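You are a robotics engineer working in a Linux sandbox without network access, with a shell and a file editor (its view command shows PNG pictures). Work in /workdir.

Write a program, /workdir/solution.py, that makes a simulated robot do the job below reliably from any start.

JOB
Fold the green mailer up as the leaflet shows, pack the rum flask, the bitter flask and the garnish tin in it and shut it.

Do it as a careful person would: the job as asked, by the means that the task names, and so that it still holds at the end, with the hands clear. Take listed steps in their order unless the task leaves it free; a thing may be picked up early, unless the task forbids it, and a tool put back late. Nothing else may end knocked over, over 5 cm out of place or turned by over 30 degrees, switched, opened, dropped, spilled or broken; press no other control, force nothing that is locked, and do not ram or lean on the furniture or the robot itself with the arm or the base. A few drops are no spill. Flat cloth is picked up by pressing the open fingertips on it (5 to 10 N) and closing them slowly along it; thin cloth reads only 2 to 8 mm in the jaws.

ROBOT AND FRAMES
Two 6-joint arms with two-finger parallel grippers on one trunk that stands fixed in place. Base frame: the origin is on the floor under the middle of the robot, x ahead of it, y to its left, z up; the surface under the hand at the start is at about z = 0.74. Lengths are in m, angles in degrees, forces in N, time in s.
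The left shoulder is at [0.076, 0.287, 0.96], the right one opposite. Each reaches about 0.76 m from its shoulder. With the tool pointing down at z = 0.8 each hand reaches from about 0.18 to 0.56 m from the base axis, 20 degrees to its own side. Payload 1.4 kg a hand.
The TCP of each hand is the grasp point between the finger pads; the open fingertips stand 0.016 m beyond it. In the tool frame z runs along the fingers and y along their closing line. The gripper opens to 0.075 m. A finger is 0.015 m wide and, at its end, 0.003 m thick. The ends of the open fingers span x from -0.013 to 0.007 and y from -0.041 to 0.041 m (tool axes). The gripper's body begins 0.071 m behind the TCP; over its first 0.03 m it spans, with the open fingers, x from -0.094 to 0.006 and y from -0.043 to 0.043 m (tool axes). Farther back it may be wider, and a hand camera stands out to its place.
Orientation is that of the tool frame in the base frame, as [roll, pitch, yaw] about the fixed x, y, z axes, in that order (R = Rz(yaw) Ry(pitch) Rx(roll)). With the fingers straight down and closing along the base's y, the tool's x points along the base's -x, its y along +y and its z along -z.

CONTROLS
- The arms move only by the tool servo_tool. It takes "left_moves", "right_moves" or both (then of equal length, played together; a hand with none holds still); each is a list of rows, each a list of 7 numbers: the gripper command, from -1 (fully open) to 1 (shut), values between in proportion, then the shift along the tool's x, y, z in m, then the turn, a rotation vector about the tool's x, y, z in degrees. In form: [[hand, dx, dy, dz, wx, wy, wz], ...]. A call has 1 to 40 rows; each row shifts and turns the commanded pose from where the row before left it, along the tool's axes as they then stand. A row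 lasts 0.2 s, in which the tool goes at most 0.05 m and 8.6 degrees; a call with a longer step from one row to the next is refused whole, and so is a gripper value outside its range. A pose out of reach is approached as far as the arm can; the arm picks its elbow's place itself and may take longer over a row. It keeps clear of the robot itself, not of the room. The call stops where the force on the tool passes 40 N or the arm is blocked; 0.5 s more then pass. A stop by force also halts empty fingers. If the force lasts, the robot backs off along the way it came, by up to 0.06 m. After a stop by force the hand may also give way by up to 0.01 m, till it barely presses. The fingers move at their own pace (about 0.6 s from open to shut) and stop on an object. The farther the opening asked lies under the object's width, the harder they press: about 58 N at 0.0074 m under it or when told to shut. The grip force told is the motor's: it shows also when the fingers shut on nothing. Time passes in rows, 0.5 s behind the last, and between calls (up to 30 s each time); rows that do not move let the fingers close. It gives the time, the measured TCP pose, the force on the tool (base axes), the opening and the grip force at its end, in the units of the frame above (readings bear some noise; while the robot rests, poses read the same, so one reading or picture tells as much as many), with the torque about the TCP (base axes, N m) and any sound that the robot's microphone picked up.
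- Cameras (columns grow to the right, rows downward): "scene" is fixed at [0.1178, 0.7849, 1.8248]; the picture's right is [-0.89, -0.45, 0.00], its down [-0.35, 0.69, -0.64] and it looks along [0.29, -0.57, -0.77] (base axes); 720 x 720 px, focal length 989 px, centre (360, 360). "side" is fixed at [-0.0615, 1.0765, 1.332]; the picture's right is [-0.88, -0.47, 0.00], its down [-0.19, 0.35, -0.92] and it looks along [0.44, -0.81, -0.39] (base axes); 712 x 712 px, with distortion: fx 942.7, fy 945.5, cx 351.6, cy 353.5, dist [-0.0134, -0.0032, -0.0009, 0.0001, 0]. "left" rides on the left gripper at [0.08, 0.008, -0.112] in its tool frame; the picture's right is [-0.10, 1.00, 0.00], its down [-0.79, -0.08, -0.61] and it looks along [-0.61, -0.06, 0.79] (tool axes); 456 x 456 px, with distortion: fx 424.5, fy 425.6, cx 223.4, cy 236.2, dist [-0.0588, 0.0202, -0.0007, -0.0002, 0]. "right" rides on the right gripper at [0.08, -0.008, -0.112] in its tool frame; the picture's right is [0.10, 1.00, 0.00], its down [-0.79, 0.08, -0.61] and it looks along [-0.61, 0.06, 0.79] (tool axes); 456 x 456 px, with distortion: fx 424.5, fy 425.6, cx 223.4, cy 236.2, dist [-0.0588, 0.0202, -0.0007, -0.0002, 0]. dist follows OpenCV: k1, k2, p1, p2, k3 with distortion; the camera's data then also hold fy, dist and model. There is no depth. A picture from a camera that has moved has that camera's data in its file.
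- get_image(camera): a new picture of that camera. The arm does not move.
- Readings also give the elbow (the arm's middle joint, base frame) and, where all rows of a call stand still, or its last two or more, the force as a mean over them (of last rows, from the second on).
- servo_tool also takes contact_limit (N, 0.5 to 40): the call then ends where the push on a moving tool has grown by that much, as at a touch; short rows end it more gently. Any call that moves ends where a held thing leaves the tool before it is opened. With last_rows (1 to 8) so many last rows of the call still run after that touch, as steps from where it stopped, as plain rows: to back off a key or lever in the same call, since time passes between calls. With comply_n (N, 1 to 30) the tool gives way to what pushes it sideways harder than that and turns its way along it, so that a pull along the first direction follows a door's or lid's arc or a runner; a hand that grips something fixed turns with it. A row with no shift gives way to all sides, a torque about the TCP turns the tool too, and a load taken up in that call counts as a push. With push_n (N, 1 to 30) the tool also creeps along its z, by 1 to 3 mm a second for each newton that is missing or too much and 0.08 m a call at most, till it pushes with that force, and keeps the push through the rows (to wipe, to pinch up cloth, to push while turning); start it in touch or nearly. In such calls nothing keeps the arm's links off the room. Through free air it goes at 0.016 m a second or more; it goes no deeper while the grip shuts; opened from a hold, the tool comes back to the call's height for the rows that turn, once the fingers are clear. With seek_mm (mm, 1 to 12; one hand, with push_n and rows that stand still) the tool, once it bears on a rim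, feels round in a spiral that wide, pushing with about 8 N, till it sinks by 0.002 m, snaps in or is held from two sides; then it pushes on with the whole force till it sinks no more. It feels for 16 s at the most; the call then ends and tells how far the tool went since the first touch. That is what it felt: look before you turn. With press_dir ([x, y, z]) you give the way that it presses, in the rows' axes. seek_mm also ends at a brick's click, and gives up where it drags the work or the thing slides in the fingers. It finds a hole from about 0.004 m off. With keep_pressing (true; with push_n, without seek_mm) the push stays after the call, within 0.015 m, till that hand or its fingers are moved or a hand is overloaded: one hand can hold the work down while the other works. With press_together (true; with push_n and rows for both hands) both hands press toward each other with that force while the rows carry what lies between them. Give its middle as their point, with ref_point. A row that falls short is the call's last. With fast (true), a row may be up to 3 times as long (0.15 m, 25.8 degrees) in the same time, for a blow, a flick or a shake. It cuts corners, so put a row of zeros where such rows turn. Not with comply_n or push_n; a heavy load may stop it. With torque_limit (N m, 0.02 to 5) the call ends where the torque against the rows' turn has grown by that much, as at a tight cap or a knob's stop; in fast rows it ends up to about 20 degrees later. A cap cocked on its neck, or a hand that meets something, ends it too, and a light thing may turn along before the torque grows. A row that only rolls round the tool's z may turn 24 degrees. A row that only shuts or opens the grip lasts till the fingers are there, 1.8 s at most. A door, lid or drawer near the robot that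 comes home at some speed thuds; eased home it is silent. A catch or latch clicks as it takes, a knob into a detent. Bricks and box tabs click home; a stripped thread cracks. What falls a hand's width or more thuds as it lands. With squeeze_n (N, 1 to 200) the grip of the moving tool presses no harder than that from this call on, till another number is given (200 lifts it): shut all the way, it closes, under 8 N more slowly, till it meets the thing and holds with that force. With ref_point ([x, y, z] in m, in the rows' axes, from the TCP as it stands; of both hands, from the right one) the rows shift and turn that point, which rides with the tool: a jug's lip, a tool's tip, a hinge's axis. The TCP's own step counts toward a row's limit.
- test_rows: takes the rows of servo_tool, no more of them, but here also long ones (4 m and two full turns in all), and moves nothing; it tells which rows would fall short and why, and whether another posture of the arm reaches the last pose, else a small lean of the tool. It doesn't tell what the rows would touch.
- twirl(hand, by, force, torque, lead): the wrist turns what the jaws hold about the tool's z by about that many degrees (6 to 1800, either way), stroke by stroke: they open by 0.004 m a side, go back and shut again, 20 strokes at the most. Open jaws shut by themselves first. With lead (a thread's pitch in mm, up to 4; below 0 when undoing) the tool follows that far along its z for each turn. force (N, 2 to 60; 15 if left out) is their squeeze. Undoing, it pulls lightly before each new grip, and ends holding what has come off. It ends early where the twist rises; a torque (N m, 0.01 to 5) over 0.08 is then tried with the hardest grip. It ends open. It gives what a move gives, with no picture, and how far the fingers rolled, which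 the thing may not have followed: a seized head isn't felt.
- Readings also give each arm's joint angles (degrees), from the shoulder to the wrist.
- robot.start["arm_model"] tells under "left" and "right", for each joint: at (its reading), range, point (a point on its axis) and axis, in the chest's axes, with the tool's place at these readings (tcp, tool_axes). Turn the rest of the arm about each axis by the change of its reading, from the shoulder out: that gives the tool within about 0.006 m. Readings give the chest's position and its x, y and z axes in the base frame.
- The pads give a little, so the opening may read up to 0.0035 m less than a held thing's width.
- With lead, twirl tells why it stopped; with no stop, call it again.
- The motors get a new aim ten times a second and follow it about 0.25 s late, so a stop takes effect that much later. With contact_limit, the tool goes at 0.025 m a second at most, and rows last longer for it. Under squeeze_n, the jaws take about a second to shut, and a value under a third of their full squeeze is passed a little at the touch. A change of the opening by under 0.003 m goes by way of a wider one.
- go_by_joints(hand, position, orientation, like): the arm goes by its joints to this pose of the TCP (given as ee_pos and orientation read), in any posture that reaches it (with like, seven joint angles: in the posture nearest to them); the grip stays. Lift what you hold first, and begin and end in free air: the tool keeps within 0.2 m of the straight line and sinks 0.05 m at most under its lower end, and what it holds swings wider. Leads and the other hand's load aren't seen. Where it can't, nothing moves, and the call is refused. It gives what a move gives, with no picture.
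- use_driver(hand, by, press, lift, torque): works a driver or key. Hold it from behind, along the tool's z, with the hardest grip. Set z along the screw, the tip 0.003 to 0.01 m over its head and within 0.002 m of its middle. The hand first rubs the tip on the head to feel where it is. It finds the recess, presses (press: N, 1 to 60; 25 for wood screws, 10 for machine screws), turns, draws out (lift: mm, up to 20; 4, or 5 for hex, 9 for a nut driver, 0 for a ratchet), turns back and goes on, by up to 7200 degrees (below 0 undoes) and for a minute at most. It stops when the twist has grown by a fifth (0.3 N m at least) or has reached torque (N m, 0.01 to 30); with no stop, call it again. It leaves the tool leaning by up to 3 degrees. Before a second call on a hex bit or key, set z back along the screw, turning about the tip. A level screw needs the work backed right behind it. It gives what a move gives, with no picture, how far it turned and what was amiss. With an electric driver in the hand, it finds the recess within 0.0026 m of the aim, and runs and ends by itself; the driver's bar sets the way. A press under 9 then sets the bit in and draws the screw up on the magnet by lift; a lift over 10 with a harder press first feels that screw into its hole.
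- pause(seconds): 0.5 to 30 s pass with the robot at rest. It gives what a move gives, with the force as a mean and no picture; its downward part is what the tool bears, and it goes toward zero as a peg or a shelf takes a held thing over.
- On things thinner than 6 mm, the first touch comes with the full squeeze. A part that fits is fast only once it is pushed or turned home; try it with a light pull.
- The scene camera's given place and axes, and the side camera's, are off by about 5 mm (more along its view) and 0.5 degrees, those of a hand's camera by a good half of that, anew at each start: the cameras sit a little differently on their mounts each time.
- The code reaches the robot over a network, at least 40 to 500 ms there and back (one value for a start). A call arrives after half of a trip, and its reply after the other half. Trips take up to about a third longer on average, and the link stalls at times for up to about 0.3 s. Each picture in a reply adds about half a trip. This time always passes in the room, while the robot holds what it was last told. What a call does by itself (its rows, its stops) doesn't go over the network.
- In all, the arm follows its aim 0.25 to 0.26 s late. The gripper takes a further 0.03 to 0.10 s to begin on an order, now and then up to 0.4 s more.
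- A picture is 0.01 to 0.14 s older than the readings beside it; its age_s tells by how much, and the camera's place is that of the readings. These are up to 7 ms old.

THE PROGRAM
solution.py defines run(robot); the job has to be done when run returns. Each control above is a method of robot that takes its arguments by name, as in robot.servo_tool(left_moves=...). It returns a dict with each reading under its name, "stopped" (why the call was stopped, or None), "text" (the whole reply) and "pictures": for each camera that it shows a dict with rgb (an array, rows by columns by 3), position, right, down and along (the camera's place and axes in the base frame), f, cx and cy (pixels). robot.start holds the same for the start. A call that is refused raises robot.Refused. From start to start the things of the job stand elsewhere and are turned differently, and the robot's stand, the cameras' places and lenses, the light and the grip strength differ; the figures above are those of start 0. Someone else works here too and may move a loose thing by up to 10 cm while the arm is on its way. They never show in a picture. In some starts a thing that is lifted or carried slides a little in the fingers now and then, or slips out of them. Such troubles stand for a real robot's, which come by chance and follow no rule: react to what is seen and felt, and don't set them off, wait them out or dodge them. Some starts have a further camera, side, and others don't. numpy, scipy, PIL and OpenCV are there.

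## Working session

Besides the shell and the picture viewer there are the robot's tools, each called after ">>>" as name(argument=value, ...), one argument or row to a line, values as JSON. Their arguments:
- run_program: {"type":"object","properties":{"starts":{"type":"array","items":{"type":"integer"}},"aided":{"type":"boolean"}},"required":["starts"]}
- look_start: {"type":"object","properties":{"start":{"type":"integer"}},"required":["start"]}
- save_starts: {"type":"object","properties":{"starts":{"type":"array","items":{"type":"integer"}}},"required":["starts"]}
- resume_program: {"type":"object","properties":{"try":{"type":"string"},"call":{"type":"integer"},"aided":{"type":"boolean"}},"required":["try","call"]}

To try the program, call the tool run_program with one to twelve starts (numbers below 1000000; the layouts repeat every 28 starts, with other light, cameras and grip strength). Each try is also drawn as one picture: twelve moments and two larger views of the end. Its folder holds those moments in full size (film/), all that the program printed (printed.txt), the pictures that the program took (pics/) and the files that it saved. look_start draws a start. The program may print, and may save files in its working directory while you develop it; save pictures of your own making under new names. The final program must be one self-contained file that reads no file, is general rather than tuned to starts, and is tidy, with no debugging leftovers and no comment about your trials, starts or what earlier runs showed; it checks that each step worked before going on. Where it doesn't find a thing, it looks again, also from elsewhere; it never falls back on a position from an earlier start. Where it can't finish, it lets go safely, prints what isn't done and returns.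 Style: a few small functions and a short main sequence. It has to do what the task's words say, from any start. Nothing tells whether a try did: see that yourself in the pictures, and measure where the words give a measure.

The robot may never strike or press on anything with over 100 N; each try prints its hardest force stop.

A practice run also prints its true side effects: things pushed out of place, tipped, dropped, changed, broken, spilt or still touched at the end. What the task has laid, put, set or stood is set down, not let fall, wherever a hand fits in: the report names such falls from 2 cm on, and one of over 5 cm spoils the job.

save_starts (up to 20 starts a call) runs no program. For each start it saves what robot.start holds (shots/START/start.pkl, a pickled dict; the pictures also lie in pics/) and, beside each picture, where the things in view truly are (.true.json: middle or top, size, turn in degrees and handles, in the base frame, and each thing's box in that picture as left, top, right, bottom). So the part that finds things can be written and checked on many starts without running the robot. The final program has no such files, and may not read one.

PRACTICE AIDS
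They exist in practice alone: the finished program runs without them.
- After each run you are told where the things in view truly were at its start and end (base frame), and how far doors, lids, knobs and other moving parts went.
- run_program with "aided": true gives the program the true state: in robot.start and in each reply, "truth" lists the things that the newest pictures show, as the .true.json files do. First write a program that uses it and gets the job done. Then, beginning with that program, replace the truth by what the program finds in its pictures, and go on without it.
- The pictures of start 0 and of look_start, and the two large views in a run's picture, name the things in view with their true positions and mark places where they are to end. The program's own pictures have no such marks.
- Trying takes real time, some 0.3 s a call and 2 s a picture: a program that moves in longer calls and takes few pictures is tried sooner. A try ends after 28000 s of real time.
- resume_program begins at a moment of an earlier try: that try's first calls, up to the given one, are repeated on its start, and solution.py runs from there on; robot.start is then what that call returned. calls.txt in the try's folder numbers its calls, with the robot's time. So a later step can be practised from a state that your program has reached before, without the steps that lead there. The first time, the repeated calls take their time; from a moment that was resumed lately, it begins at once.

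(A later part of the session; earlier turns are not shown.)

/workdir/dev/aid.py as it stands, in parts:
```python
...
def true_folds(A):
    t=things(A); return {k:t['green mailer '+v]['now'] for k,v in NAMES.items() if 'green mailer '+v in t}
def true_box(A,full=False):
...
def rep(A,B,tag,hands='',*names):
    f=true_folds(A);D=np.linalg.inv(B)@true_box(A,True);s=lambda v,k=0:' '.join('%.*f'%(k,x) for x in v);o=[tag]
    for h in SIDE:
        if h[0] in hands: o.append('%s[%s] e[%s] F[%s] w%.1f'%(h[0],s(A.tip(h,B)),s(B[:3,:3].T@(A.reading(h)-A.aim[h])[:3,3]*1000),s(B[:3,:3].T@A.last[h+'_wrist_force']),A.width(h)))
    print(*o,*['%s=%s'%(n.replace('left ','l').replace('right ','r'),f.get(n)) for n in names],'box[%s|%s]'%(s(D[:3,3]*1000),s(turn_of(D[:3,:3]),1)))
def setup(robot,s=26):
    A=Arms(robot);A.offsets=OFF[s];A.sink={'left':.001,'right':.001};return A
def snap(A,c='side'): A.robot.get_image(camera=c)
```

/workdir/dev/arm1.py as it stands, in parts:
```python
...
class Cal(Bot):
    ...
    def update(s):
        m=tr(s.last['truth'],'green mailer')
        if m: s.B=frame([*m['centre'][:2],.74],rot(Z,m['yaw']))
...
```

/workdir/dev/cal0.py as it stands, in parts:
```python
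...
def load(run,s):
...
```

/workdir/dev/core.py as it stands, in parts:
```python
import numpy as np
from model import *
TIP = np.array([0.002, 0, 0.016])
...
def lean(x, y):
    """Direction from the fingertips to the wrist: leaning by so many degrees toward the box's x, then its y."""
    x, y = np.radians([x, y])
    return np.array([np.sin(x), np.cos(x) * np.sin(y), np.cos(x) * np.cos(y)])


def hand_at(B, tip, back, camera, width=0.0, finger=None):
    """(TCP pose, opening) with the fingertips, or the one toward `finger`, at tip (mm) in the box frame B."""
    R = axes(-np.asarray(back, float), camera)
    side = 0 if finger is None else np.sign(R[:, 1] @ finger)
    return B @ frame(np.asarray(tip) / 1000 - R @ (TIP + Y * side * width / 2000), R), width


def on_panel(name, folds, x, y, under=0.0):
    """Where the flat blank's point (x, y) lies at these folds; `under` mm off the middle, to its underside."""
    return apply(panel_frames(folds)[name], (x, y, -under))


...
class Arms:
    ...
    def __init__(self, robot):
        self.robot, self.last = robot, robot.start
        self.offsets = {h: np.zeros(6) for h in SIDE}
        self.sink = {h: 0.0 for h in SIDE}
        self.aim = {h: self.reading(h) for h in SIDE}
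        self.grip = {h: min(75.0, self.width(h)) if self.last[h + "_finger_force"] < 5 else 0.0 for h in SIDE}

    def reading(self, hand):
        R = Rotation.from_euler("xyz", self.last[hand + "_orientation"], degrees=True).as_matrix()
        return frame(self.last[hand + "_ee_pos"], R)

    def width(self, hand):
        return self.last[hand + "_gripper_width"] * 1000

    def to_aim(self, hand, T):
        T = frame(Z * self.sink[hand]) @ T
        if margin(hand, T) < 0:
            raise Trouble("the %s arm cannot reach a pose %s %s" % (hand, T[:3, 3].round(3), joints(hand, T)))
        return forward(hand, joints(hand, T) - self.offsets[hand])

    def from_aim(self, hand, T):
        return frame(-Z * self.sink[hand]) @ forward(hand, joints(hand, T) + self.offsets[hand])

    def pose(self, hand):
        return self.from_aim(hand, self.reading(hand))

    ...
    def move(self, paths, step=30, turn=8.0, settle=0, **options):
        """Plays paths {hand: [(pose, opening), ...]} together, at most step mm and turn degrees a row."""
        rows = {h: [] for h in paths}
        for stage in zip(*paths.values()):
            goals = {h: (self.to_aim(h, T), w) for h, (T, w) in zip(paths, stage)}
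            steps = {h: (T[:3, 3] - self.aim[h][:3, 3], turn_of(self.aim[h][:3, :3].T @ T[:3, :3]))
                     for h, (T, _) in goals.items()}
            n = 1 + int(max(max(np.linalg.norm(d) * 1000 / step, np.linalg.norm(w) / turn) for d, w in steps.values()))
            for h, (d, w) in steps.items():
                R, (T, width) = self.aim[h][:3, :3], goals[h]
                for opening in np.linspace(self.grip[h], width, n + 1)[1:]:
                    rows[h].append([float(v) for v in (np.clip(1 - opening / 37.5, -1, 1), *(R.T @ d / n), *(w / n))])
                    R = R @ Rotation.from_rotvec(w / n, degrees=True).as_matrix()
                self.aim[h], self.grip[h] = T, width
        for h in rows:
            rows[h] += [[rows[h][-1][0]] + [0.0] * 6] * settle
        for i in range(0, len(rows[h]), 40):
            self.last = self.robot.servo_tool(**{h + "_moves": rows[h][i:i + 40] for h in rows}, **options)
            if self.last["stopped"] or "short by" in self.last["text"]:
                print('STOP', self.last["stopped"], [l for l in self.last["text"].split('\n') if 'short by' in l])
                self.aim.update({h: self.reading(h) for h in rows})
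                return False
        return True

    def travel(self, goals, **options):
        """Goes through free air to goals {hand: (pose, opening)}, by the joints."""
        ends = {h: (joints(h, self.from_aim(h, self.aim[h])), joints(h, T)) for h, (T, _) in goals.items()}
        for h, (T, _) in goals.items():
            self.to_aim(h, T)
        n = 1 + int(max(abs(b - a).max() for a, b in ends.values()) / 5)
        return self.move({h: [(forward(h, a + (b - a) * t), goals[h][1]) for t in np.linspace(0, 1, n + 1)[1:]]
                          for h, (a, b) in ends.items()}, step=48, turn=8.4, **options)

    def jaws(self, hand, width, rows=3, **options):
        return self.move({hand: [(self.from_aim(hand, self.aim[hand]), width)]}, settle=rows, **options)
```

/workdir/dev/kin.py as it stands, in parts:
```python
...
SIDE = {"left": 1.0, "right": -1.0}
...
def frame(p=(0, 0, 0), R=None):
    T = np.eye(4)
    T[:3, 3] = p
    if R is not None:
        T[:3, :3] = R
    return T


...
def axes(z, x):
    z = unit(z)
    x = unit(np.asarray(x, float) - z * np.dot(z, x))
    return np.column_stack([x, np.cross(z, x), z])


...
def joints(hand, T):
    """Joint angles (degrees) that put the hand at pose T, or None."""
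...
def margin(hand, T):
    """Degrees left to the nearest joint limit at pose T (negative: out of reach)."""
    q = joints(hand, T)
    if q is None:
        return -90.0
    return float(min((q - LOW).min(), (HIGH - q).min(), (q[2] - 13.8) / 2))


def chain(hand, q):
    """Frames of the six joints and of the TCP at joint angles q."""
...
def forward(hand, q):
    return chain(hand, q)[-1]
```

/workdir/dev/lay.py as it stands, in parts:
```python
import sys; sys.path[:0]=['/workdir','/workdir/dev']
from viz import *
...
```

>>> run_program(
  starts=[26],
  aided=true,
)

```text
start 26: the program ran to its end; ended at 60 s after 67 calls; force stops 0; side effects: none; picture: runs/018_start26/film.png
truly, at the start (base frame, m): green mailer middle [0.434, 0.072, 0.741], turned -97.0 degrees; rum flask middle [0.603, -0.36, 0.76], turned 101.0 degrees; green mailer inside top [0.437, 0.071, 0.743], turned -97.0 degrees; bitter flask middle [0.585, -0.27, 0.76], turned 97.0 degrees; garnish tin middle [0.567, -0.18, 0.759], turned 104.0 degrees; green mailer front wall middle [0.346, 0.082, 0.741], turned to 0.0 degrees (shut 90.0, open 0.0); green mailer right front ear middle [0.334, -0.038, 0.741], turned to -0.0 degrees (shut 90.0, open 0.0); green mailer left front ear middle [0.361, 0.201, 0.741], turned to -0.0 degrees (shut 90.0, open 0.0); green mailer right outer wall middle [0.419, -0.058, 0.741], turned to -0.0 degrees (shut 90.0, open 0.0); green mailer right wall top middle [0.415, -0.092, 0.741], turned to 0.0 degrees (shut 90.0, open 0.0); green mailer right inner wall middle [0.411, -0.126, 0.741], turned to 0.0 degrees (shut 90.0, open 0.0); green mailer left outer wall middle [0.448, 0.201, 0.741], turned to -0.0 degrees (shut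 90.0, open 0.0); green mailer back wall middle [0.521, 0.062, 0.741], turned to -0.0 degrees (shut 90.0, open 0.0); green mailer right back ear middle [0.506, -0.057, 0.741], turned to 0.0 degrees (shut 90.0, open 0.0); green mailer left wall top middle [0.452, 0.235, 0.741], turned to 0.0 degrees (shut 90.0, open 0.0); green mailer left inner wall middle [0.456, 0.269, 0.741], turned to 0.0 degrees (shut 90.0, open 0.0)
truly, at the end (base frame, m): green mailer middle [0.425, 0.084, 0.741], turned -97.0 degrees; rum flask middle [0.603, -0.36, 0.76], turned 101.0 degrees; green mailer inside top [0.429, 0.084, 0.743], turned -97.0 degrees; bitter flask middle [0.585, -0.27, 0.76], turned 97.0 degrees; garnish tin middle [0.567, -0.18, 0.759], turned 104.0 degrees; green mailer back wall middle [0.512, 0.073, 0.741], turned to -0.0 degrees (shut 90.0, open 0.0); green mailer front wall middle [0.338, 0.095, 0.742], turned to 0.1 degrees (shut 90.0, open 0.0); green mailer right outer wall middle [0.409, -0.045, 0.742], turned to 0.0 degrees (shut 90.0, open 0.0); green mailer right back ear middle [0.496, -0.046, 0.742], turned to 0.2 degrees (shut 90.0, open 0.0); green mailer left outer wall middle [0.441, 0.213, 0.742], turned to 0.0 degrees (shut 90.0, open 0.0); green mailer right front ear middle [0.324, -0.024, 0.742], turned to 0.2 degrees (shut 90.0, open 0.0); green mailer left back ear middle [0.526, 0.193, 0.742], turned to 0.1 degrees (shut 90.0, open 0.0); green mailer right wall top middle [0.404, -0.079, 0.742], turned to 0.0 degrees (shut 90.0, open 0.0); green mailer lid middle [0.598, 0.063, 0.742], turned to 0.0 degrees (shut 90.0, open 0.0); green mailer left front ear middle [0.354, 0.214, 0.742], turned to 0.0 degrees (shut 90.0, open 0.0);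 green mailer left wall top middle [0.445, 0.248, 0.742], turned to -0.0 degrees (shut 90.0, open 0.0)
truly, parts that move: green mailer front wall turns from 90 (shut) to 0 (open) degrees: 0 at the start, 0 to 0.1 on the way, 0.1 at the end; green mailer right front ear turns from 90 (shut) to 0 (open) degrees: -0 at the start, -0 to 0.2 on the way, 0.2 at the end; green mailer left front ear turns from 90 (shut) to 0 (open) degrees: -0 at the start, -0 to -0 on the way, 0 at the end; green mailer right outer wall turns from 90 (shut) to 0 (open) degrees: -0 at the start, -0 to 0.3 on the way, 0 at the end; green mailer right wall top turns from 90 (shut) to 0 (open) degrees: 0 at the start, 0 to 0 on the way, 0 at the end; green mailer right inner wall turns from 90 (shut) to 0 (open) degrees: 0 at the start, 0 to 0 on the way, 0 at the end; green mailer left outer wall turns from 90 (shut) to 0 (open) degrees: -0 at the start, -0 to 0.1 on the way, 0 at the end; green mailer back wall turns from 90 (shut) to 0 (open) degrees: -0 at the start, -0 to -0 on the way, -0 at the end
press l[0 0 0] e[0 0 4] F[2 4 6] w75.2 box[0 -0 -0|0.0 -0.0 0.0]
left10 l[-2 1 1] e[7 1 5] F[5 2 8] w74.6 box[0 -0 -0|0.1 -0.2 0.0]
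left30 l[-15 2 2] e[14 2 7] F[5 3 9] w74.6 box[-8 -0 0|-0.0 -0.0 -0.4]
left50 l[-36 2 2] e[13 2 7] F[4 1 8] w74.7 box[-23 -1 0|-0.0 0.0 -1.0]
back40 l[-35 2 1] e[5 2 5] F[1 -2 7] w74.8 box[-23 -1 0|-0.0 0.0 -1.0]
back20 l[-27 0 1] e[-6 -0 5] F[-4 -2 7] w74.7 box[-20 -1 0|-0.0 0.0 -0.9]
back0 l[-9 -1 2] e[-9 -1 5] F[-5 -3 7] w74.7 box[-8 -3 0|-0.0 -0.1 -0.3]
turn10 l[-7 -7 1] e[-7 -6 5] F[-1 2 8] w74.7 box[-8 -3 0|-0.0 -0.1 -0.3]
turn30 l[-3 -16 2] e[-3 -15 6] F[-0 1 8] w74.7 box[-8 -3 0|-0.0 -0.0 -0.3]
turn0 l[-5 0 1] e[-5 0 5] F[-5 -2 7] w74.7 box[-7 -2 0|-0.0 -0.1 -0.1]
turn-10 l[-2 5 1] e[-2 5 5] F[-3 -3 7] w74.8 box[-7 -3 0|-0.0 0.1 -0.3]
press l[-3 -0 -0] e[-3 -0 9] F[-3 3 14] w74.7 box[-6 -3 0|-0.0 0.0 -0.3]
front10 l[-2 -2 -1] e[-2 8 9] F[-3 6 15] w74.4 box[-6 -3 0|-0.0 0.0 -0.3]
front30 l[-2 -5 -1] e[-2 23 9] F[-6 6 18] w74.1 box[-6 -3 0|-0.0 0.0 -0.2]
front50 l[-0 -12 -2] e[-1 35 8] F[-5 8 18] w74.8 box[-4 -6 0|0.0 0.0 -0.3]
front40 l[0 -10 -1] e[-0 28 9] F[-4 3 17] w74.3 box[-4 -6 0|0.0 0.0 -0.3]
front20 l[0 -8 -1] e[0 11 9] F[-3 1 16] w74.4 box[-4 -6 0|-0.0 0.0 -0.3]
front0 l[-1 -6 -1] e[-1 -5 9] F[-3 -4 13] w74.9 box[-4 -7 0|-0.0 0.0 -0.4]
light l[-1 -5 2] e[-1 -5 2] F[-0 -0 1] w75.2 box[-4 -7 0|-0.0 0.0 -0.4]
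both20 l[-16 1 2] e[4 1 2] F[0 0 1] w75.2 box[-7 -7 0|-0.0 0.0 -0.4]
both40 l[-37 2 1] e[2 2 2] F[2 1 1] w75.3 box[-13 -10 0|-0.0 0.0 -0.7]
both0 l[0 1 1] e[0 1 1] F[-2 -3 2] w75.3 box[-11 -10 0|-0.0 0.0 -0.6]
up l[-1 -0 49] e[-1 -0 -1] F[0 -0 -2] w75.3 box[-11 -10 0|-0.0 0.0 -0.6]
0.3 [(35, np.float64(0.4), [14.0, 44.0, 165.0, -83.0, 101.0, -82.0], [0.192, 0.268, 0.908]), (45, np.float64(0.34), [17.0, 29.0, 174.0, -67.0, 102.0, -78.0], [0.162, 0.269, 0.942])]
0.15 [(25, np.float64(0.42), [45.0, 50.0, 146.0, -72.0, 130.0, -67.0], [0.211, 0.148, 0.878]), (35, np.float64(0.36), [52.0, 37.0, 152.0, -50.0, 130.0, -53.0], [0.181, 0.143, 0.92]), (45, np.float64(0.3), [60.0, 25.0, 155.0, -26.0, 128.0, -39.0], [0.155, 0.132, 0.955])]
0 [(25, np.float64(0.38), [66.0, 52.0, 118.0, -31.0, 146.0, -47.0], [0.195, -0.001, 0.893]), (35, np.float64(0.36), [66.0, 46.0, 117.0, -12.0, 139.0, -37.0], [0.196, -0.012, 0.929]), (45, np.float64(0.3), [72.0, 40.0, 117.0, 6.0, 132.0, -24.0], [0.164, -0.025, 0.96])]
every row is in reach
```

```bash
cd /workdir; cat >> dev/kin.py <<'E'


def jacobian(hand, q, point):
    """How a point of the hand (base frame) moves and turns with each joint, per radian."""
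    s = SIDE[hand]
    columns = []
    for F, axis in zip(chain(hand, q), (-s * Z, Y, Y, Y, s * X, s * Z)):
        a = F[:3, :3] @ axis
        columns.append(np.r_[np.cross(a, point - F[:3, 3]), a])
    return np.array(columns).T
E
cat > solution.py <<'E'
import sys,pickle; sys.path[:0]=['/workdir/dev']
from aid import *
def run(robot):
    A=setup(robot);B=true_box(A);L=[]
    def log():
        T=A.reading('left');q=joints('left',T);J=jacobian('left',q,T[:3,3])
        L.append((np.radians(joints('left',A.aim['left'])-q),-J.T@np.r_[A.last['left_wrist_force'],A.last['left_torque']]))
    A.travel({'right':(frame((.3,-.25,.95),axes(-Z,-X)),0),'left':hand_at(B,(0,0,60),Z,-Y)})
    for back,cam in((Z,-Y),(lean(-25,0),-X)):
        A.move({'left':[hand_at(B,(0,0,10),back,cam)]});log()
        for p in((0,0,-5),(0,0,-14),(15,0,-14),(-15,0,-14),(0,15,-14),(0,-15,-14),(0,0,-5),(0,0,20)):
            A.move({'left':[hand_at(B,p,back,cam)]},step=6,settle=4);log();rep(A,B,str(p),'l')
    pickle.dump(L,open('kp.pkl','wb'))
    d,t=np.array(L).transpose(1,0,2)
    for i in range(6):
        k=np.polyfit(d[:,i],t[:,i],1);print(i,k.round(2),np.std(t[:,i]-np.polyval(k,d[:,i])).round(3),np.std(t[:,i]).round(3))
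E
```

```text
(no output)
```

>>> run_program(
  starts=[26],
  aided=true,
)

```text
start 26: the program ran to its end; ended at 44 s after 19 calls; force stops 0; side effects: none; picture: runs/019_start26/film.png
truly, at the start (base frame, m): green mailer middle [0.434, 0.072, 0.741], turned -97.0 degrees; rum flask middle [0.603, -0.36, 0.76], turned 101.0 degrees; green mailer inside top [0.437, 0.071, 0.743], turned -97.0 degrees; bitter flask middle [0.585, -0.27, 0.76], turned 97.0 degrees; garnish tin middle [0.567, -0.18, 0.759], turned 104.0 degrees; green mailer front wall middle [0.346, 0.082, 0.741], turned to 0.0 degrees (shut 90.0, open 0.0); green mailer right front ear middle [0.334, -0.038, 0.741], turned to -0.0 degrees (shut 90.0, open 0.0); green mailer left front ear middle [0.361, 0.201, 0.741], turned to -0.0 degrees (shut 90.0, open 0.0); green mailer right outer wall middle [0.419, -0.058, 0.741], turned to -0.0 degrees (shut 90.0, open 0.0); green mailer right wall top middle [0.415, -0.092, 0.741], turned to 0.0 degrees (shut 90.0, open 0.0); green mailer right inner wall middle [0.411, -0.126, 0.741], turned to 0.0 degrees (shut 90.0, open 0.0); green mailer left outer wall middle [0.448, 0.201, 0.741], turned to -0.0 degrees (shut 90.0, open 0.0); green mailer back wall middle [0.521, 0.062, 0.741], turned to -0.0 degrees (shut 90.0, open 0.0); green mailer right back ear middle [0.506, -0.057, 0.741], turned to 0.0 degrees (shut 90.0, open 0.0); green mailer left wall top middle [0.452, 0.235, 0.741], turned to 0.0 degrees (shut 90.0, open 0.0); green mailer left inner wall middle [0.456, 0.269, 0.741], turned to 0.0 degrees (shut 90.0, open 0.0)
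truly, at the end (base frame, m): green mailer middle [0.434, 0.071, 0.741], turned -97.0 degrees; rum flask middle [0.603, -0.36, 0.76], turned 101.0 degrees; green mailer inside top [0.438, 0.071, 0.743], turned -97.0 degrees; bitter flask middle [0.585, -0.27, 0.76], turned 97.0 degrees; garnish tin middle [0.567, -0.18, 0.759], turned 104.0 degrees; green mailer front wall middle [0.346, 0.081, 0.742], turned to 0.0 degrees (shut 90.0, open 0.0); green mailer back wall middle [0.521, 0.061, 0.742], turned to 0.0 degrees (shut 90.0, open 0.0); green mailer left outer wall middle [0.448, 0.201, 0.742], turned to 0.0 degrees (shut 90.0, open 0.0); green mailer right outer wall middle [0.419, -0.058, 0.742], turned to 0.0 degrees (shut 90.0, open 0.0); green mailer left front ear middle [0.361, 0.201, 0.742], turned to 0.0 degrees (shut 90.0, open 0.0); green mailer left back ear middle [0.533, 0.181, 0.742], turned to 0.0 degrees (shut 90.0, open 0.0); green mailer right front ear middle [0.334, -0.038, 0.742], turned to 0.0 degrees (shut 90.0, open 0.0); green mailer right back ear middle [0.506, -0.058, 0.742], turned to 0.0 degrees (shut 90.0, open 0.0); green mailer left wall top middle [0.452, 0.235, 0.742], turned to -0.0 degrees (shut 90.0, open 0.0); green mailer right wall top middle [0.415, -0.092, 0.742], turned to -0.0 degrees (shut 90.0, open 0.0); green mailer lid middle [0.607, 0.052, 0.742], turned to -0.0 degrees (shut 90.0, open 0.0)
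truly, parts that move: green mailer front wall turns from 90 (shut) to 0 (open) degrees: 0 at the start, 0 to 0 on the way, 0 at the end; green mailer right front ear turns from 90 (shut) to 0 (open) degrees: -0 at the start, -0 to -0 on the way, 0 at the end; green mailer left front ear turns from 90 (shut) to 0 (open) degrees: -0 at the start, -0 to -0 on the way, 0 at the end; green mailer right outer wall turns from 90 (shut) to 0 (open) degrees: -0 at the start, -0 to -0 on the way, 0 at the end; green mailer right wall top turns from 90 (shut) to 0 (open) degrees: 0 at the start, 0 to 0 on the way, -0 at the end; green mailer right inner wall turns from 90 (shut) to 0 (open) degrees: 0 at the start, 0 to 0 on the way, 0 at the end; green mailer left outer wall turns from 90 (shut) to 0 (open) degrees: -0 at the start, -0 to -0 on the way, 0 at the end; green mailer back wall turns from 90 (shut) to 0 (open) degrees: -0 at the start, -0 to -0 on the way, 0 at the end
(0, 0, -5) l[0 0 0] e[0 0 5] F[2 4 8] w0.0 box[0 -0 -0|0.1 0.0 0.0]
(0, 0, -14) l[1 -1 -2] e[1 -1 12] F[-0 -0 18] w0.0 box[0 -0 -0|0.1 0.0 0.0]
(15, 0, -14) l[3 -1 -1] e[-11 -1 12] F[-5 -1 18] w0.0 box[0 -0 -0|-0.0 0.1 0.0]
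(-15, 0, -14) l[-3 1 -2] e[11 1 12] F[3 4 19] w0.0 box[0 -0 -0|-0.1 -0.0 0.0]
(0, 15, -14) l[1 1 -1] e[0 -13 13] F[-2 -4 15] w0.0 box[0 -0 0|-0.3 -0.0 0.0]
(0, -15, -14) l[1 -2 -2] e[1 12 12] F[-2 4 21] w0.0 box[0 -0 -0|-0.0 0.1 0.0]
(0, 0, -5) l[-0 1 0] e[-0 1 5] F[-2 -4 6] w0.0 box[0 -0 1|0.0 0.0 0.0]
(0, 0, 20) l[-0 -0 19] e[-0 -0 -1] F[2 3 -0] w0.0 box[0 -0 1|0.0 0.0 0.0]
(0, 0, -5) l[1 0 1] e[1 0 6] F[-2 -4 11] w0.0 box[0 -0 0|-0.0 -0.0 0.0]
(0, 0, -14) l[2 -1 -1] e[1 -1 13] F[-4 -4 27] w0.0 box[0 -0 -0|0.1 0.0 0.0]
(15, 0, -14) l[4 -2 -2] e[-11 -2 12] F[-9 -4 30] w0.0 box[0 -0 -0|-0.1 -0.0 0.0]
(-15, 0, -14) l[-2 1 -1] e[12 1 13] F[-1 -2 22] w0.0 box[0 -0 0|0.1 0.0 -0.0]
(0, 15, -14) l[1 0 -1] e[1 -14 13] F[-5 -5 26] w0.0 box[0 -0 -0|-0.2 -0.0 -0.0]
(0, -15, -14) l[2 -2 -0] e[2 12 13] F[-5 1 24] w0.0 box[0 -0 0|0.1 0.0 -0.0]
(0, 0, -5) l[1 0 2] e[1 0 7] F[-2 -4 11] w0.0 box[0 -0 1|0.0 0.0 0.0]
(0, 0, 20) l[1 -1 19] e[1 -0 -1] F[0 1 -1] w0.0 box[0 -0 1|0.0 0.0 0.0]
0 [2.594e+02 7.000e-02] 0.264 0.89
1 [3.6763e+02 1.2000e-01] 0.914 3.796
2 [2.9239e+02 8.0000e-02] 1.073 1.869
3 [22.41  0.17] 0.504 0.82
4 [1.406e+01 1.000e-02] 0.111 0.364
5 [12.37 -0.02] 0.073 0.138
```

```bash
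cd /workdir; python3 -c "
import pickle,numpy as np
np.set_printoptions(precision=2,suppress=True,linewidth=150)
for d,t in pickle.load(open('runs/019_start26/kp.pkl','rb')): print(np.degrees(d),t)"
```

```text
[-0.03  0.08  0.21 -0.24 -0.05  0.05] [ 0.18  0.6   0.15 -0.21 -0.07  0.02]
[-0.08  0.47  0.38 -0.83 -0.14  0.  ] [ 0.16  4.36  3.1   0.73  0.06 -0.11]
[ 0.02  1.28  0.45 -1.83  0.34  0.09] [ 0.17  7.59  3.43 -0.78  0.21  0.02]
[ 0.39  1.18  0.64 -3.19 -2.04  1.07] [ 2.04  7.04  2.58 -1.39 -0.56  0.25]
[-0.18  1.06  0.85 -0.99  2.94 -0.36] [-0.44  8.7   5.21  0.43  0.66 -0.2 ]
[ 0.02  1.07  0.27 -4.26  1.95  0.22] [-0.06  5.64  1.54 -1.7   0.38  0.08]
[ 0.37  1.42  0.76  0.34 -0.15  0.67] [ 1.47  9.27  5.28  0.22 -0.1   0.08]
[ 0.06  0.55  0.28 -0.73  0.04  0.14] [-0.06  1.79 -0.32 -1.38  0.09  0.06]
[ 0.02 -0.03 -0.2   0.19 -0.01  0.1 ] [-0.26  0.47  1.03  0.84  0.06 -0.12]
[-0.01 -0.09  0.23 -0.06 -0.15 -0.05] [ 0.25 -0.01  0.69  0.58 -0.14  0.07]
[-0.02  0.65  0.51 -1.21  0.12 -0.18] [-0.06  3.62  0.8  -0.79  0.21 -0.17]
[ 0.16  1.42  0.92 -2.74  0.92 -0.39] [ 0.64  9.92  3.95 -0.74  0.5  -0.18]
[ 0.48  1.64  0.69 -3.84 -1.97 -0.66] [ 2.71 11.15  4.11 -1.18 -0.44 -0.17]
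[-0.05  1.21  0.68 -0.83  3.6  -1.07] [-0.19  8.5   3.93 -0.14  0.95 -0.15]
[ 0.18  1.41  0.74 -5.15  2.28 -1.26] [ 0.99  9.27  3.04 -1.45  0.52 -0.31]
[ 0.44  1.42  0.77  0.42  0.24 -0.17] [ 2.01  9.69  5.23  0.59 -0.06  0.04]
[ 0.1   0.78  0.22 -0.75  0.55 -0.63] [ 0.25  3.7   0.82 -0.79  0.18 -0.16]
[ 0.01 -0.14  0.04  0.06  0.44 -0.16] [ 0.04 -0.38 -0.06  0.12 -0.04  0.03]
```

```bash
cd /workdir; python3 - <<'E'
import re
s=open('dev/core.py').read()
a=s.index('def hand_at');b=s.index('def on_panel')
s=s[:a]+'''Spot = namedtuple("Spot", "pose width load", defaults=(np.zeros(6),))
STIFFNESS = np.array([260, 320, 260, 20, 11, 10.0])


def hand_at(B, tip, back, camera, width=0.0, finger=None, push=(0, 0, 0)):
    """The hand with its fingertips, or the one toward `finger`, at tip (mm, box frame B), pushing so many N."""
    R = axes(-np.asarray(back, float), camera)
    side = 0 if finger is None else np.sign(R[:, 1] @ finger)
    arm = R @ (TIP + Y * side * width / 2000)
    load = np.r_[B[:3, :3] @ push, B[:3, :3] @ np.cross(arm, push)]
    return Spot(B @ frame(np.asarray(tip) / 1000 - arm, R), width, load)


'''+s[b:]
s=s.replace('import numpy as np','from collections import namedtuple\nimport numpy as np')
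s=s.replace('def to_aim(self, hand, T):','def to_aim(self, hand, T, load=np.zeros(6)):')
s=s.replace('''        return forward(hand, joints(hand, T) - self.offsets[hand])''','''        q = joints(hand, T)
        return forward(hand, q - self.offsets[hand] + np.degrees(jacobian(hand, q, T[:3, 3]).T @ load / STIFFNESS))''')
s=s.replace('goals = {h: (self.to_aim(h, T), w) for h, (T, w) in zip(paths, stage)}','goals = {h: (self.to_aim(h, s.pose, s.load), s.width) for h, s in zip(paths, stage)}\n            self.spot.update(zip(paths, stage))')
s=s.replace('''        self.grip = {h: min''','''        self.spot = {h: Spot(self.aim[h], 0) for h in SIDE}
        self.grip = {h: min''')
s=s.replace('for h, (T, _) in goals.items()}\n        for h, (T, _) in goals.items():\n            self.to_aim(h, T)','for h, (T, *_) in goals.items()}\n        for h, (T, *_) in goals.items():\n            self.to_aim(h, T)')
s=s.replace('[(forward(h, a + (b - a) * t), goals[h][1]) for','[Spot(forward(h, a + (b - a) * t), goals[h][1]) for')
s=s.replace('[(self.from_aim(hand, self.aim[hand]), width)]','[self.spot[hand]._replace(width=width)]')
open('dev/core.py','w').write(s)
s=open('dev/aid.py').read()
s=s.replace("A.sink={'left':.001,'right':.001};","A.sink={'left':.001,'right':.001};A.spot={h:Spot(A.pose(h),A.grip[h]) for h in SIDE};")
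open('dev/aid.py','w').write(s)
E
cat > /tmp/t.py <<'E'
import sys; sys.path[:0]=['/workdir/dev']
from core import *
for xc,yc in((.36,.15),(.43,.07),(.5,.25)):
  for yaw in(-135,-90,-45,0,45,120,150):
    B=frame((xc,yc,.74),rot(Z,yaw));o=[]
    for cam in(-X,X):
        o.append([int(margin('left',hand_at(B,(0,-45,3),lean(0,a),cam,70,Y).pose)) for a in(0,15,25,35)])
    print(xc,yc,yaw,o)
E
python3 /tmp/t.py
```

```text
0.36 0.15 -135 [[13, 16, 18, 19], [43, 44, 30, 17]]
0.36 0.15 -90 [[46, 44, 31, 18], [2, 7, 10, 13]]
0.36 0.15 -45 [[47, 46, 44, 36], [-56, -46, -38, -30]]
0.36 0.15 0 [[39, 45, 48, 50], [-19, -25, -28, -32]]
0.36 0.15 45 [[37, 47, 51, 43], [19, 18, 18, 18]]
0.36 0.15 120 [[-13, -18, -20, -23], [38, 45, 48, 51]]
0.36 0.15 150 [[-42, -51, -57, -59], [43, 45, 45, 45]]
0.43 0.07 -135 [[19, 20, 15, -2], [46, 28, 11, -8]]
0.43 0.07 -90 [[42, 28, 12, -7], [-4, 0, 3, 4]]
0.43 0.07 -45 [[28, 27, 24, 19], [-59, -51, -45, -39]]
0.43 0.07 0 [[14, 26, 31, 35], [-18, -22, -23, -25]]
0.43 0.07 45 [[11, 31, 39, 44], [18, 21, 21, 21]]
0.43 0.07 120 [[-21, -26, -28, -29], [15, 26, 30, 34]]
0.43 0.07 150 [[-52, -59, -59, -53], [25, 26, 25, 24]]
0.5 0.25 -135 [[-12, -7, -2, 1], [39, 26, 11, -9]]
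0.5 0.25 -90 [[42, 28, 10, -10], [27, 27, 12, -7]]
0.5 0.25 -45 [[35, 27, 14, -3], [-28, -21, -16, -10]]
0.5 0.25 0 [[20, 24, 25, 25], [-43, -49, -54, -58]]
0.5 0.25 45 [[2, 26, 33, 39], [0, -2, -3, -2]]
0.5 0.25 120 [[1, 0, 0, 0], [1, 26, 33, 39]]
0.5 0.25 150 [[-26, -31, -33, -35], [13, 24, 28, 31]]
```

```bash
cd /workdir; cat > solution.py <<'E'
import sys,pickle; sys.path[:0]=['/workdir/dev']
from aid import *
def run(robot):
    A=setup(robot);B=true_box(A);h='left'
    def P(z,a,w,push=(0,0,0)): return hand_at(B,(-30,-47,z),lean(0,a),-X,w,Y,push)
    A.travel({'right':Spot(frame((.3,-.25,.95),axes(-Z,-X)),0),h:P(60,0,75)})
    for n in range(4):
        A.move({h:[P(8,-3,75)]});A.move({h:[P(2.8,-3,75,(0,0,-24))]},step=5,settle=1);rep(A,B,'pin','l','front')
        F=(0,6,-26)
        A.move({h:[P(2.8,-3,72,F)._replace(width=55)]},settle=4,squeeze_n=16 if n==0 else 13);rep(A,B,'sq','l','front')
        if A.width(h)<58: break
        for a in(9,18,27):
            A.move({h:[P(2.8,a,A.width(h),F)._replace(width=55)]},turn=3);rep(A,B,'rot%d'%a,'l','front')
        A.move({h:[P(2.8,22,A.width(h),(0,0,-12))._replace(width=75)]},settle=1)
        A.move({h:[P(15,10,75)]},settle=1);rep(A,B,'up','l','front');B=true_box(A)
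    for w in(45,35,25):
        A.move({h:[P(2.8,0,w,(0,0,-22))]},settle=3);rep(A,B,'close','l','front')
    A.move({h:[P(2.8,0,25),hand_at(B,(-30,-58,25),Z,-X,25)]});A.jaws(h,0,5,squeeze_n=200);rep(A,B,'pinch','l','front')
E
```

```text
(no output)
```

>>> run_program(
  starts=[26],
  aided=true,
)

```text
start 26: the program ran to its end; ended at 62 s after 38 calls; force stops 2, the hardest at 40 N; side effects: gift box front is still touched; picture: runs/020_start26/film.png
truly, at the start (base frame, m): green mailer middle [0.434, 0.072, 0.741], turned -97.0 degrees; rum flask middle [0.603, -0.36, 0.76], turned 101.0 degrees; green mailer inside top [0.437, 0.071, 0.743], turned -97.0 degrees; bitter flask middle [0.585, -0.27, 0.76], turned 97.0 degrees; garnish tin middle [0.567, -0.18, 0.759], turned 104.0 degrees; green mailer front wall middle [0.346, 0.082, 0.741], turned to 0.0 degrees (shut 90.0, open 0.0); green mailer right front ear middle [0.334, -0.038, 0.741], turned to -0.0 degrees (shut 90.0, open 0.0); green mailer left front ear middle [0.361, 0.201, 0.741], turned to -0.0 degrees (shut 90.0, open 0.0); green mailer right outer wall middle [0.419, -0.058, 0.741], turned to -0.0 degrees (shut 90.0, open 0.0); green mailer right wall top middle [0.415, -0.092, 0.741], turned to 0.0 degrees (shut 90.0, open 0.0); green mailer right inner wall middle [0.411, -0.126, 0.741], turned to 0.0 degrees (shut 90.0, open 0.0); green mailer left outer wall middle [0.448, 0.201, 0.741], turned to -0.0 degrees (shut 90.0, open 0.0); green mailer back wall middle [0.521, 0.062, 0.741], turned to -0.0 degrees (shut 90.0, open 0.0); green mailer right back ear middle [0.506, -0.057, 0.741], turned to 0.0 degrees (shut 90.0, open 0.0); green mailer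 left wall top middle [0.452, 0.235, 0.741], turned to 0.0 degrees (shut 90.0, open 0.0); green mailer left inner wall middle [0.456, 0.269, 0.741], turned to 0.0 degrees (shut 90.0, open 0.0)
truly, at the end (base frame, m): green mailer middle [0.493, 0.063, 0.742], turned -104.0 degrees; rum flask middle [0.603, -0.36, 0.76], turned 101.0 degrees; green mailer inside top [0.496, 0.062, 0.743], turned -104.0 degrees; bitter flask middle [0.585, -0.27, 0.76], turned 97.0 degrees; garnish tin middle [0.567, -0.18, 0.759], turned 104.0 degrees; green mailer front wall middle [0.409, 0.083, 0.751], turned to 18.6 degrees (shut 90.0, open 0.0); green mailer left front ear middle [0.438, 0.199, 0.751], turned to 0.0 degrees (shut 90.0, open 0.0); green mailer right front ear middle [0.382, -0.034, 0.751], turned to 0.0 degrees (shut 90.0, open 0.0); green mailer left outer wall middle [0.523, 0.189, 0.742], turned to 0.0 degrees (shut 90.0, open 0.0); green mailer left wall top middle [0.531, 0.223, 0.742], turned to -0.0 degrees (shut 90.0, open 0.0); green mailer right outer wall middle [0.462, -0.064, 0.742], turned to 0.1 degrees (shut 90.0, open 0.0); green mailer back wall middle [0.578, 0.042, 0.742], turned to -0.2 degrees (shut 90.0, open 0.0); green mailer left inner wall middle [0.539, 0.256, 0.742], turned to -0.0 degrees (shut 90.0, open 0.0); green mailer right wall top middle [0.454, -0.098, 0.742], turned to -0.0 degrees (shut 90.0, open 0.0); green mailer left back ear middle [0.605, 0.159, 0.742], turned to 0.4 degrees (shut 90.0, open 0.0); green mailer right back ear middle [0.549, -0.074, 0.742], turned to 0.1 degrees (shut 90.0, open 0.0)
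truly, parts that move: green mailer front wall turns from 90 (shut) to 0 (open) degrees: 0 at the start, 0 to 48.6 on the way, 18.6 at the end; green mailer right front ear turns from 90 (shut) to 0 (open) degrees: -0 at the start, -0 to -0 on the way, 0 at the end; green mailer left front ear turns from 90 (shut) to 0 (open) degrees: -0 at the start, -0 to -0 on the way, 0 at the end; green mailer right outer wall turns from 90 (shut) to 0 (open) degrees: -0 at the start, -0 to 0.3 on the way, 0.1 at the end; green mailer right wall top turns from 90 (shut) to 0 (open) degrees: 0 at the start, -0.1 to 0 on the way, -0 at the end; green mailer right inner wall turns from 90 (shut) to 0 (open) degrees: 0 at the start, 0 to 0 on the way, 0 at the end; green mailer left outer wall turns from 90 (shut) to 0 (open) degrees: -0 at the start, -0 to 0.8 on the way, 0 at the end; green mailer back wall turns from 90 (shut) to 0 (open) degrees: -0 at the start, -0.2 to -0 on the way, -0.2 at the end
 -20 14] F[1 -7 21] w64.4 front=13.5 box[0 -0 0|-0.0 -0.0 0.0]
rot18 l[-29 -85 10] e[-12 -33 19] F[3 -0 18] w59.5 front=21.9 box[0 1 0|0.2 -0.0 -0.1]
rot27 l[-30 -82 14] e[-13 -46 29] F[1 -11 18] w59.5 front=31.2 box[0 1 0|0.3 -0.0 -0.1]
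up l[-30 -84 21] e[0 0 -1] F[0 3 -1] w74.8 front=8.6 box[0 3 0|0.2 -0.0 -0.3]
pin l[-28 -96 -3] e[-8 18 11] F[-1 -1 25] w74.7 front=8.6 box[0 0 0|0.2 -0.0 0.0]
sq l[-28 -88 -2] e[-11 3 11] F[1 -2 24] w64.0 front=8.6 box[0 0 0|0.2 -0.0 0.0]
rot9 l[-29 -85 5] e[-12 -20 14] F[3 -3 22] w63.5 front=22.1 box[0 0 0|0.3 0.0 0.0]
rot18 l[-30 -84 10] e[-13 -33 19] F[2 -7 20] w62.1 front=31.2 box[0 0 0|0.3 0.0 -0.0]
rot27 l[-30 -80 14] e[-13 -43 28] F[0 -7 18] w58.8 front=38.6 box[-0 3 0|0.4 -0.0 -0.2]
up l[-30 -85 22] e[-0 -1 0] F[2 2 -1] w74.6 front=14.3 box[-0 4 0|0.2 -0.0 -0.3]
pin l[-27 -98 -3] e[-8 16 12] F[-0 -1 26] w74.6 front=14.3 box[0 0 0|0.2 -0.0 0.0]
STOP stopped in row 5 (left hand): the force on the tool passed its limit at 40 N (the readings are from after the stop); the commanded pose is now the measured one []
sq l[-29 -87 0] e[0 0 0] F[1 -2 3] w59.6 front=14.7 box[-1 1 0|0.3 -0.1 0.0]
rot9 l[-29 -87 5] e[-13 -23 14] F[2 -7 26] w57.2 front=28.3 box[-1 1 0|0.3 -0.0 -0.0]
rot18 l[-30 -84 10] e[-13 -37 20] F[0 -7 24] w57.0 front=37.7 box[-1 1 0|0.3 -0.0 -0.0]
rot27 l[-30 -81 14] e[-13 -47 29] F[-0 -9 20] w57.0 front=46.7 box[-1 1 -0|0.5 -0.0 -0.0]
up l[-28 -85 18] e[2 -0 -3] F[1 3 -1] w74.8 front=18.4 box[-1 1 0|0.3 -0.0 -0.0]
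pin l[-29 -95 -4] e[-9 19 10] F[-1 -2 27] w74.8 front=18.4 box[0 0 0|0.3 -0.0 0.0]
STOP stopped in row 3 (left hand): the force on the tool passed its limit at 40 N (the readings are from after the stop); the commanded pose is now the measured one []
sq l[-30 -86 -1] e[0 0 0] F[-0 -2 5] w67.5 front=18.4 box[-0 -1 0|0.3 -0.0 0.1]
rot9 l[-30 -84 4] e[-13 -17 12] F[-0 -5 25] w62.5 front=30.0 box[-0 -0 0|0.2 -0.0 0.0]
rot18 l[-30 -82 9] e[-14 -32 19] F[-0 -5 23] w60.8 front=40.3 box[-0 -0 0|0.3 -0.0 0.0]
rot27 l[-31 -80 13] e[-14 -44 28] F[4 -0 22] w56.5 front=48.6 box[-0 2 -0|0.4 -0.0 0.0]
up l[-28 -87 17] e[1 -3 -4] F[2 3 -1] w74.9 front=19.3 box[-0 2 0|0.3 -0.0 0.0]
close l[-27 -89 -1] e[-7 -0 11] F[1 -3 28] w63.1 front=19.3 box[0 -0 0|0.3 -0.0 -0.0]
close l[-28 -89 -0] e[-8 -6 12] F[3 -3 29] w63.0 front=20.5 box[0 -0 0|0.3 -0.0 -0.0]
close l[-27 -86 0] e[-7 -10 12] F[2 -6 29] w63.4 front=21.4 box[0 0 0|0.4 -0.1 0.0]
pinch l[-28 -62 22] e[2 -3 -3] F[0 2 0] w0.1 front=18.6 box[3 50 0|0.3 0.0 -6.4]
```

```bash
cd /workdir; cat > solution.py <<'E'
import sys,pickle; sys.path[:0]=['/workdir/dev']
from aid import *
def run(robot):
    A=setup(robot);B=true_box(A);h='left';x=-30
    def P(z,a,w,push=(0,0,0)): return hand_at(B,(x,-46,z),lean(0,a),-X,w,Y,push)
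    A.travel({'right':Spot(frame((.3,-.25,.95),axes(-Z,-X)),0),h:P(60,0,75)})
    for n in range(2):
        A.move({h:[P(10,-2,75)]});A.move({h:[P(-1,-2,75)]},step=5,settle=1);rep(A,B,'touch','l','front')
        A.move({h:[P(2.8,-3,75,(0,0,-20))]},step=8,settle=1);rep(A,B,'pin','l','front')
        F=(0,5,-22)
        A.move({h:[P(2.8,-3,73,F)._replace(width=55)]},settle=4,squeeze_n=16 if n==0 else 13);rep(A,B,'sq','l','front')
        for a in(9,18,27):
            A.move({h:[P(2.8,a,A.width(h),F)._replace(width=55)]},turn=3);rep(A,B,'rot%d'%a,'l','front')
        A.move({h:[P(2.8,22,A.width(h),(0,0,-12))._replace(width=75)]},settle=1)
        A.move({h:[P(15,10,75)]},settle=1);rep(A,B,'up','l','front');B=true_box(A)
    th=true_folds(A)['front'];lam=35
    e=on_panel('front',{'front':th},x,-119.4,1.4);tip=np.array([x,e[1]+(e[2]-2.5)*np.tan(np.radians(lam)),2.5])
    Q=lambda p,w:hand_at(B,p,lean(0,-lam),-X,w,-Y)
    A.move({h:[P(35,0,75),Q(tip+(0,-25,25),45),Q(tip+(0,-18,0),45)]})
    A.move({h:[Q(tip+(0,2,0),45)]},step=6,settle=1);rep(A,B,'under','l','front')
    A.move({h:[Q(tip+(0,2,0),20)]},step=3,settle=1);rep(A,B,'near','l','front')
    A.move({h:[Q(tip+(0,2,2),12)._replace(width=0)]},settle=4,squeeze_n=15);rep(A,B,'clamp','l','front')
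    R=lambda a,t:hand_at(B,on_panel('front',{'front':a},x,-56.5-47),lean(0,t-90),-X)
    A.move({h:[R(a,90-lam) for a in(30,42,55)]},step=6,squeeze_n=30);rep(A,B,'arc','l','front')
    A.move({h:[R(a,a) for a in(55,70,80,90)]},step=6,squeeze_n=200,settle=1);rep(A,B,'upright','l','front')
    snap(A)
E
```

```text
(no output)
```

>>> run_program(
  starts=[26],
  aided=true,
)

```text
start 26: the program ran to its end; ended at 45 s after 26 calls; force stops 0; side effects: gift box front is still touched; picture: runs/021_start26/film.png
truly, at the start (base frame, m): green mailer middle [0.434, 0.072, 0.741], turned -97.0 degrees; rum flask middle [0.603, -0.36, 0.76], turned 101.0 degrees; green mailer inside top [0.437, 0.071, 0.743], turned -97.0 degrees; bitter flask middle [0.585, -0.27, 0.76], turned 97.0 degrees; garnish tin middle [0.567, -0.18, 0.759], turned 104.0 degrees; green mailer front wall middle [0.346, 0.082, 0.741], turned to 0.0 degrees (shut 90.0, open 0.0); green mailer right front ear middle [0.334, -0.038, 0.741], turned to -0.0 degrees (shut 90.0, open 0.0); green mailer left front ear middle [0.361, 0.201, 0.741], turned to -0.0 degrees (shut 90.0, open 0.0); green mailer right outer wall middle [0.419, -0.058, 0.741], turned to -0.0 degrees (shut 90.0, open 0.0); green mailer right wall top middle [0.415, -0.092, 0.741], turned to 0.0 degrees (shut 90.0, open 0.0); green mailer right inner wall middle [0.411, -0.126, 0.741], turned to 0.0 degrees (shut 90.0, open 0.0); green mailer left outer wall middle [0.448, 0.201, 0.741], turned to -0.0 degrees (shut 90.0, open 0.0); green mailer back wall middle [0.521, 0.062, 0.741], turned to -0.0 degrees (shut 90.0, open 0.0); green mailer right back ear middle [0.506, -0.057, 0.741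], turned to 0.0 degrees (shut 90.0, open 0.0); green mailer left wall top middle [0.452, 0.235, 0.741], turned to 0.0 degrees (shut 90.0, open 0.0); green mailer left inner wall middle [0.456, 0.269, 0.741], turned to 0.0 degrees (shut 90.0, open 0.0)
truly, at the end (base frame, m): green mailer middle [0.466, 0.065, 0.741], turned -96.0 degrees; rum flask middle [0.603, -0.36, 0.76], turned 101.0 degrees; green mailer inside top [0.47, 0.065, 0.743], turned -96.0 degrees; bitter flask middle [0.585, -0.27, 0.76], turned 97.0 degrees; garnish tin middle [0.567, -0.18, 0.759], turned 104.0 degrees; green mailer front wall middle [0.401, 0.072, 0.771], turned to 73.5 degrees (shut 90.0, open 0.0); green mailer left front ear middle [0.415, 0.191, 0.77], turned to 0.0 degrees (shut 90.0, open 0.0); green mailer left outer wall middle [0.48, 0.194, 0.742], turned to 0.1 degrees (shut 90.0, open 0.0); green mailer right front ear middle [0.388, -0.047, 0.77], turned to 0.0 degrees (shut 90.0, open 0.0); green mailer left wall top middle [0.484, 0.229, 0.742], turned to -0.0 degrees (shut 90.0, open 0.0); green mailer back wall middle [0.554, 0.056, 0.741], turned to -0.0 degrees (shut 90.0, open 0.0); green mailer right outer wall middle [0.452, -0.064, 0.742], turned to 0.0 degrees (shut 90.0, open 0.0); green mailer left inner wall middle [0.488, 0.263, 0.742], turned to -0.0 degrees (shut 90.0, open 0.0); green mailer left back ear middle [0.565, 0.175, 0.742], turned to 0.2 degrees (shut 90.0, open 0.0); green mailer right wall top middle [0.448, -0.099, 0.742], turned to -0.0 degrees (shut 90.0, open 0.0); green mailer right back ear middle [0.539, -0.064, 0.742], turned to 0.0 degrees (shut 90.0, open 0.0)
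truly, parts that move: green mailer front wall turns from 90 (shut) to 0 (open) degrees: 0 at the start, 0 to 73.5 on the way, 73.5 at the end; green mailer right front ear turns from 90 (shut) to 0 (open) degrees: -0 at the start, -0 to -0 on the way, 0 at the end; green mailer left front ear turns from 90 (shut) to 0 (open) degrees: -0 at the start, -0 to -0 on the way, 0 at the end; green mailer right outer wall turns from 90 (shut) to 0 (open) degrees: -0 at the start, -0 to 0.3 on the way, 0 at the end; green mailer right wall top turns from 90 (shut) to 0 (open) degrees: 0 at the start, 0 to 0 on the way, -0 at the end; green mailer right inner wall turns from 90 (shut) to 0 (open) degrees: 0 at the start, 0 to 0 on the way, 0 at the end; green mailer left outer wall turns from 90 (shut) to 0 (open) degrees: -0 at the start, -0 to 0.2 on the way, 0.1 at the end; green mailer back wall turns from 90 (shut) to 0 (open) degrees: -0 at the start, -0.1 to 4.2 on the way, -0 at the end
touch l[-30 -83 -0] e[0 0 2] F[-0 -0 4] w75.1 front=0.0 box[0 -0 0|0.2 -0.0 0.0]
pin l[-29 -88 -2] e[-7 19 9] F[-1 3 21] w74.2 front=0.0 box[0 -0 1|0.0 0.0 0.0]
sq l[-29 -87 -2] e[-10 2 9] F[-0 -1 20] w68.8 front=0.1 box[-0 -1 1|0.0 0.0 0.0]
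rot9 l[-30 -85 5] e[-12 -15 11] F[0 -7 19] w68.3 front=13.4 box[-0 -1 0|0.2 -0.0 0.0]
rot18 l[-30 -80 9] e[-11 -23 14] F[-2 -6 14] w54.5 front=4.9 box[1 1 0|0.2 0.0 -0.2]
rot27 l[-31 -77 13] e[-11 -39 25] F[-0 -9 15] w54.2 front=4.9 box[1 1 0|0.2 0.0 -0.2]
up l[-30 -83 21] e[0 0 -1] F[2 3 -1] w75.0 front=4.9 box[1 2 0|0.2 0.0 -0.1]
touch l[-30 -83 -0] e[0 0 2] F[0 -1 5] w75.0 front=4.9 box[-0 0 0|0.1 0.0 -0.0]
pin l[-28 -88 -3] e[-7 20 9] F[-2 5 21] w74.6 front=4.9 box[-0 0 0|0.1 0.0 -0.0]
sq l[-29 -86 -2] e[-10 3 9] F[-0 -0 20] w70.1 front=4.8 box[-0 -1 0|0.2 0.0 0.1]
rot9 l[-30 -84 5] e[-11 -13 11] F[0 -7 18] w69.0 front=18.2 box[-0 -1 0|0.3 0.0 0.0]
rot18 l[-30 -82 11] e[-12 -24 16] F[-1 -7 18] w68.4 front=28.3 box[-0 -1 0|0.1 -0.0 -0.0]
rot27 l[-31 -79 14] e[-11 -33 22] F[-1 -8 16] w59.1 front=31.7 box[0 6 0|0.4 0.0 -0.2]
up l[-31 -83 21] e[-1 -0 -1] F[3 4 -3] w74.9 front=10.3 box[0 7 0|0.2 -0.0 -0.3]
under l[-30 -92 16] e[-0 1 0] F[-1 -2 0] w45.1 front=10.7 box[0 3 0|0.3 -0.0 -0.0]
near l[-31 -101 9] e[-1 1 0] F[0 0 -1] w20.9 front=10.8 box[0 6 0|0.2 0.0 -0.1]
clamp l[-32 -104 9] e[-1 2 1] F[-0 -1 -0] w8.4 front=11.4 box[0 8 0|0.3 -0.0 -0.1]
arc l[-31 -82 41] e[-1 1 1] F[-0 -0 -2] w5.0 front=26.3 box[1 22 6|-5.3 -0.0 0.3]
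upright l[-31 -50 53] e[-1 6 5] F[-2 -4 5] w3.4 front=73.5 box[2 24 -0|0.5 0.0 0.6]
```

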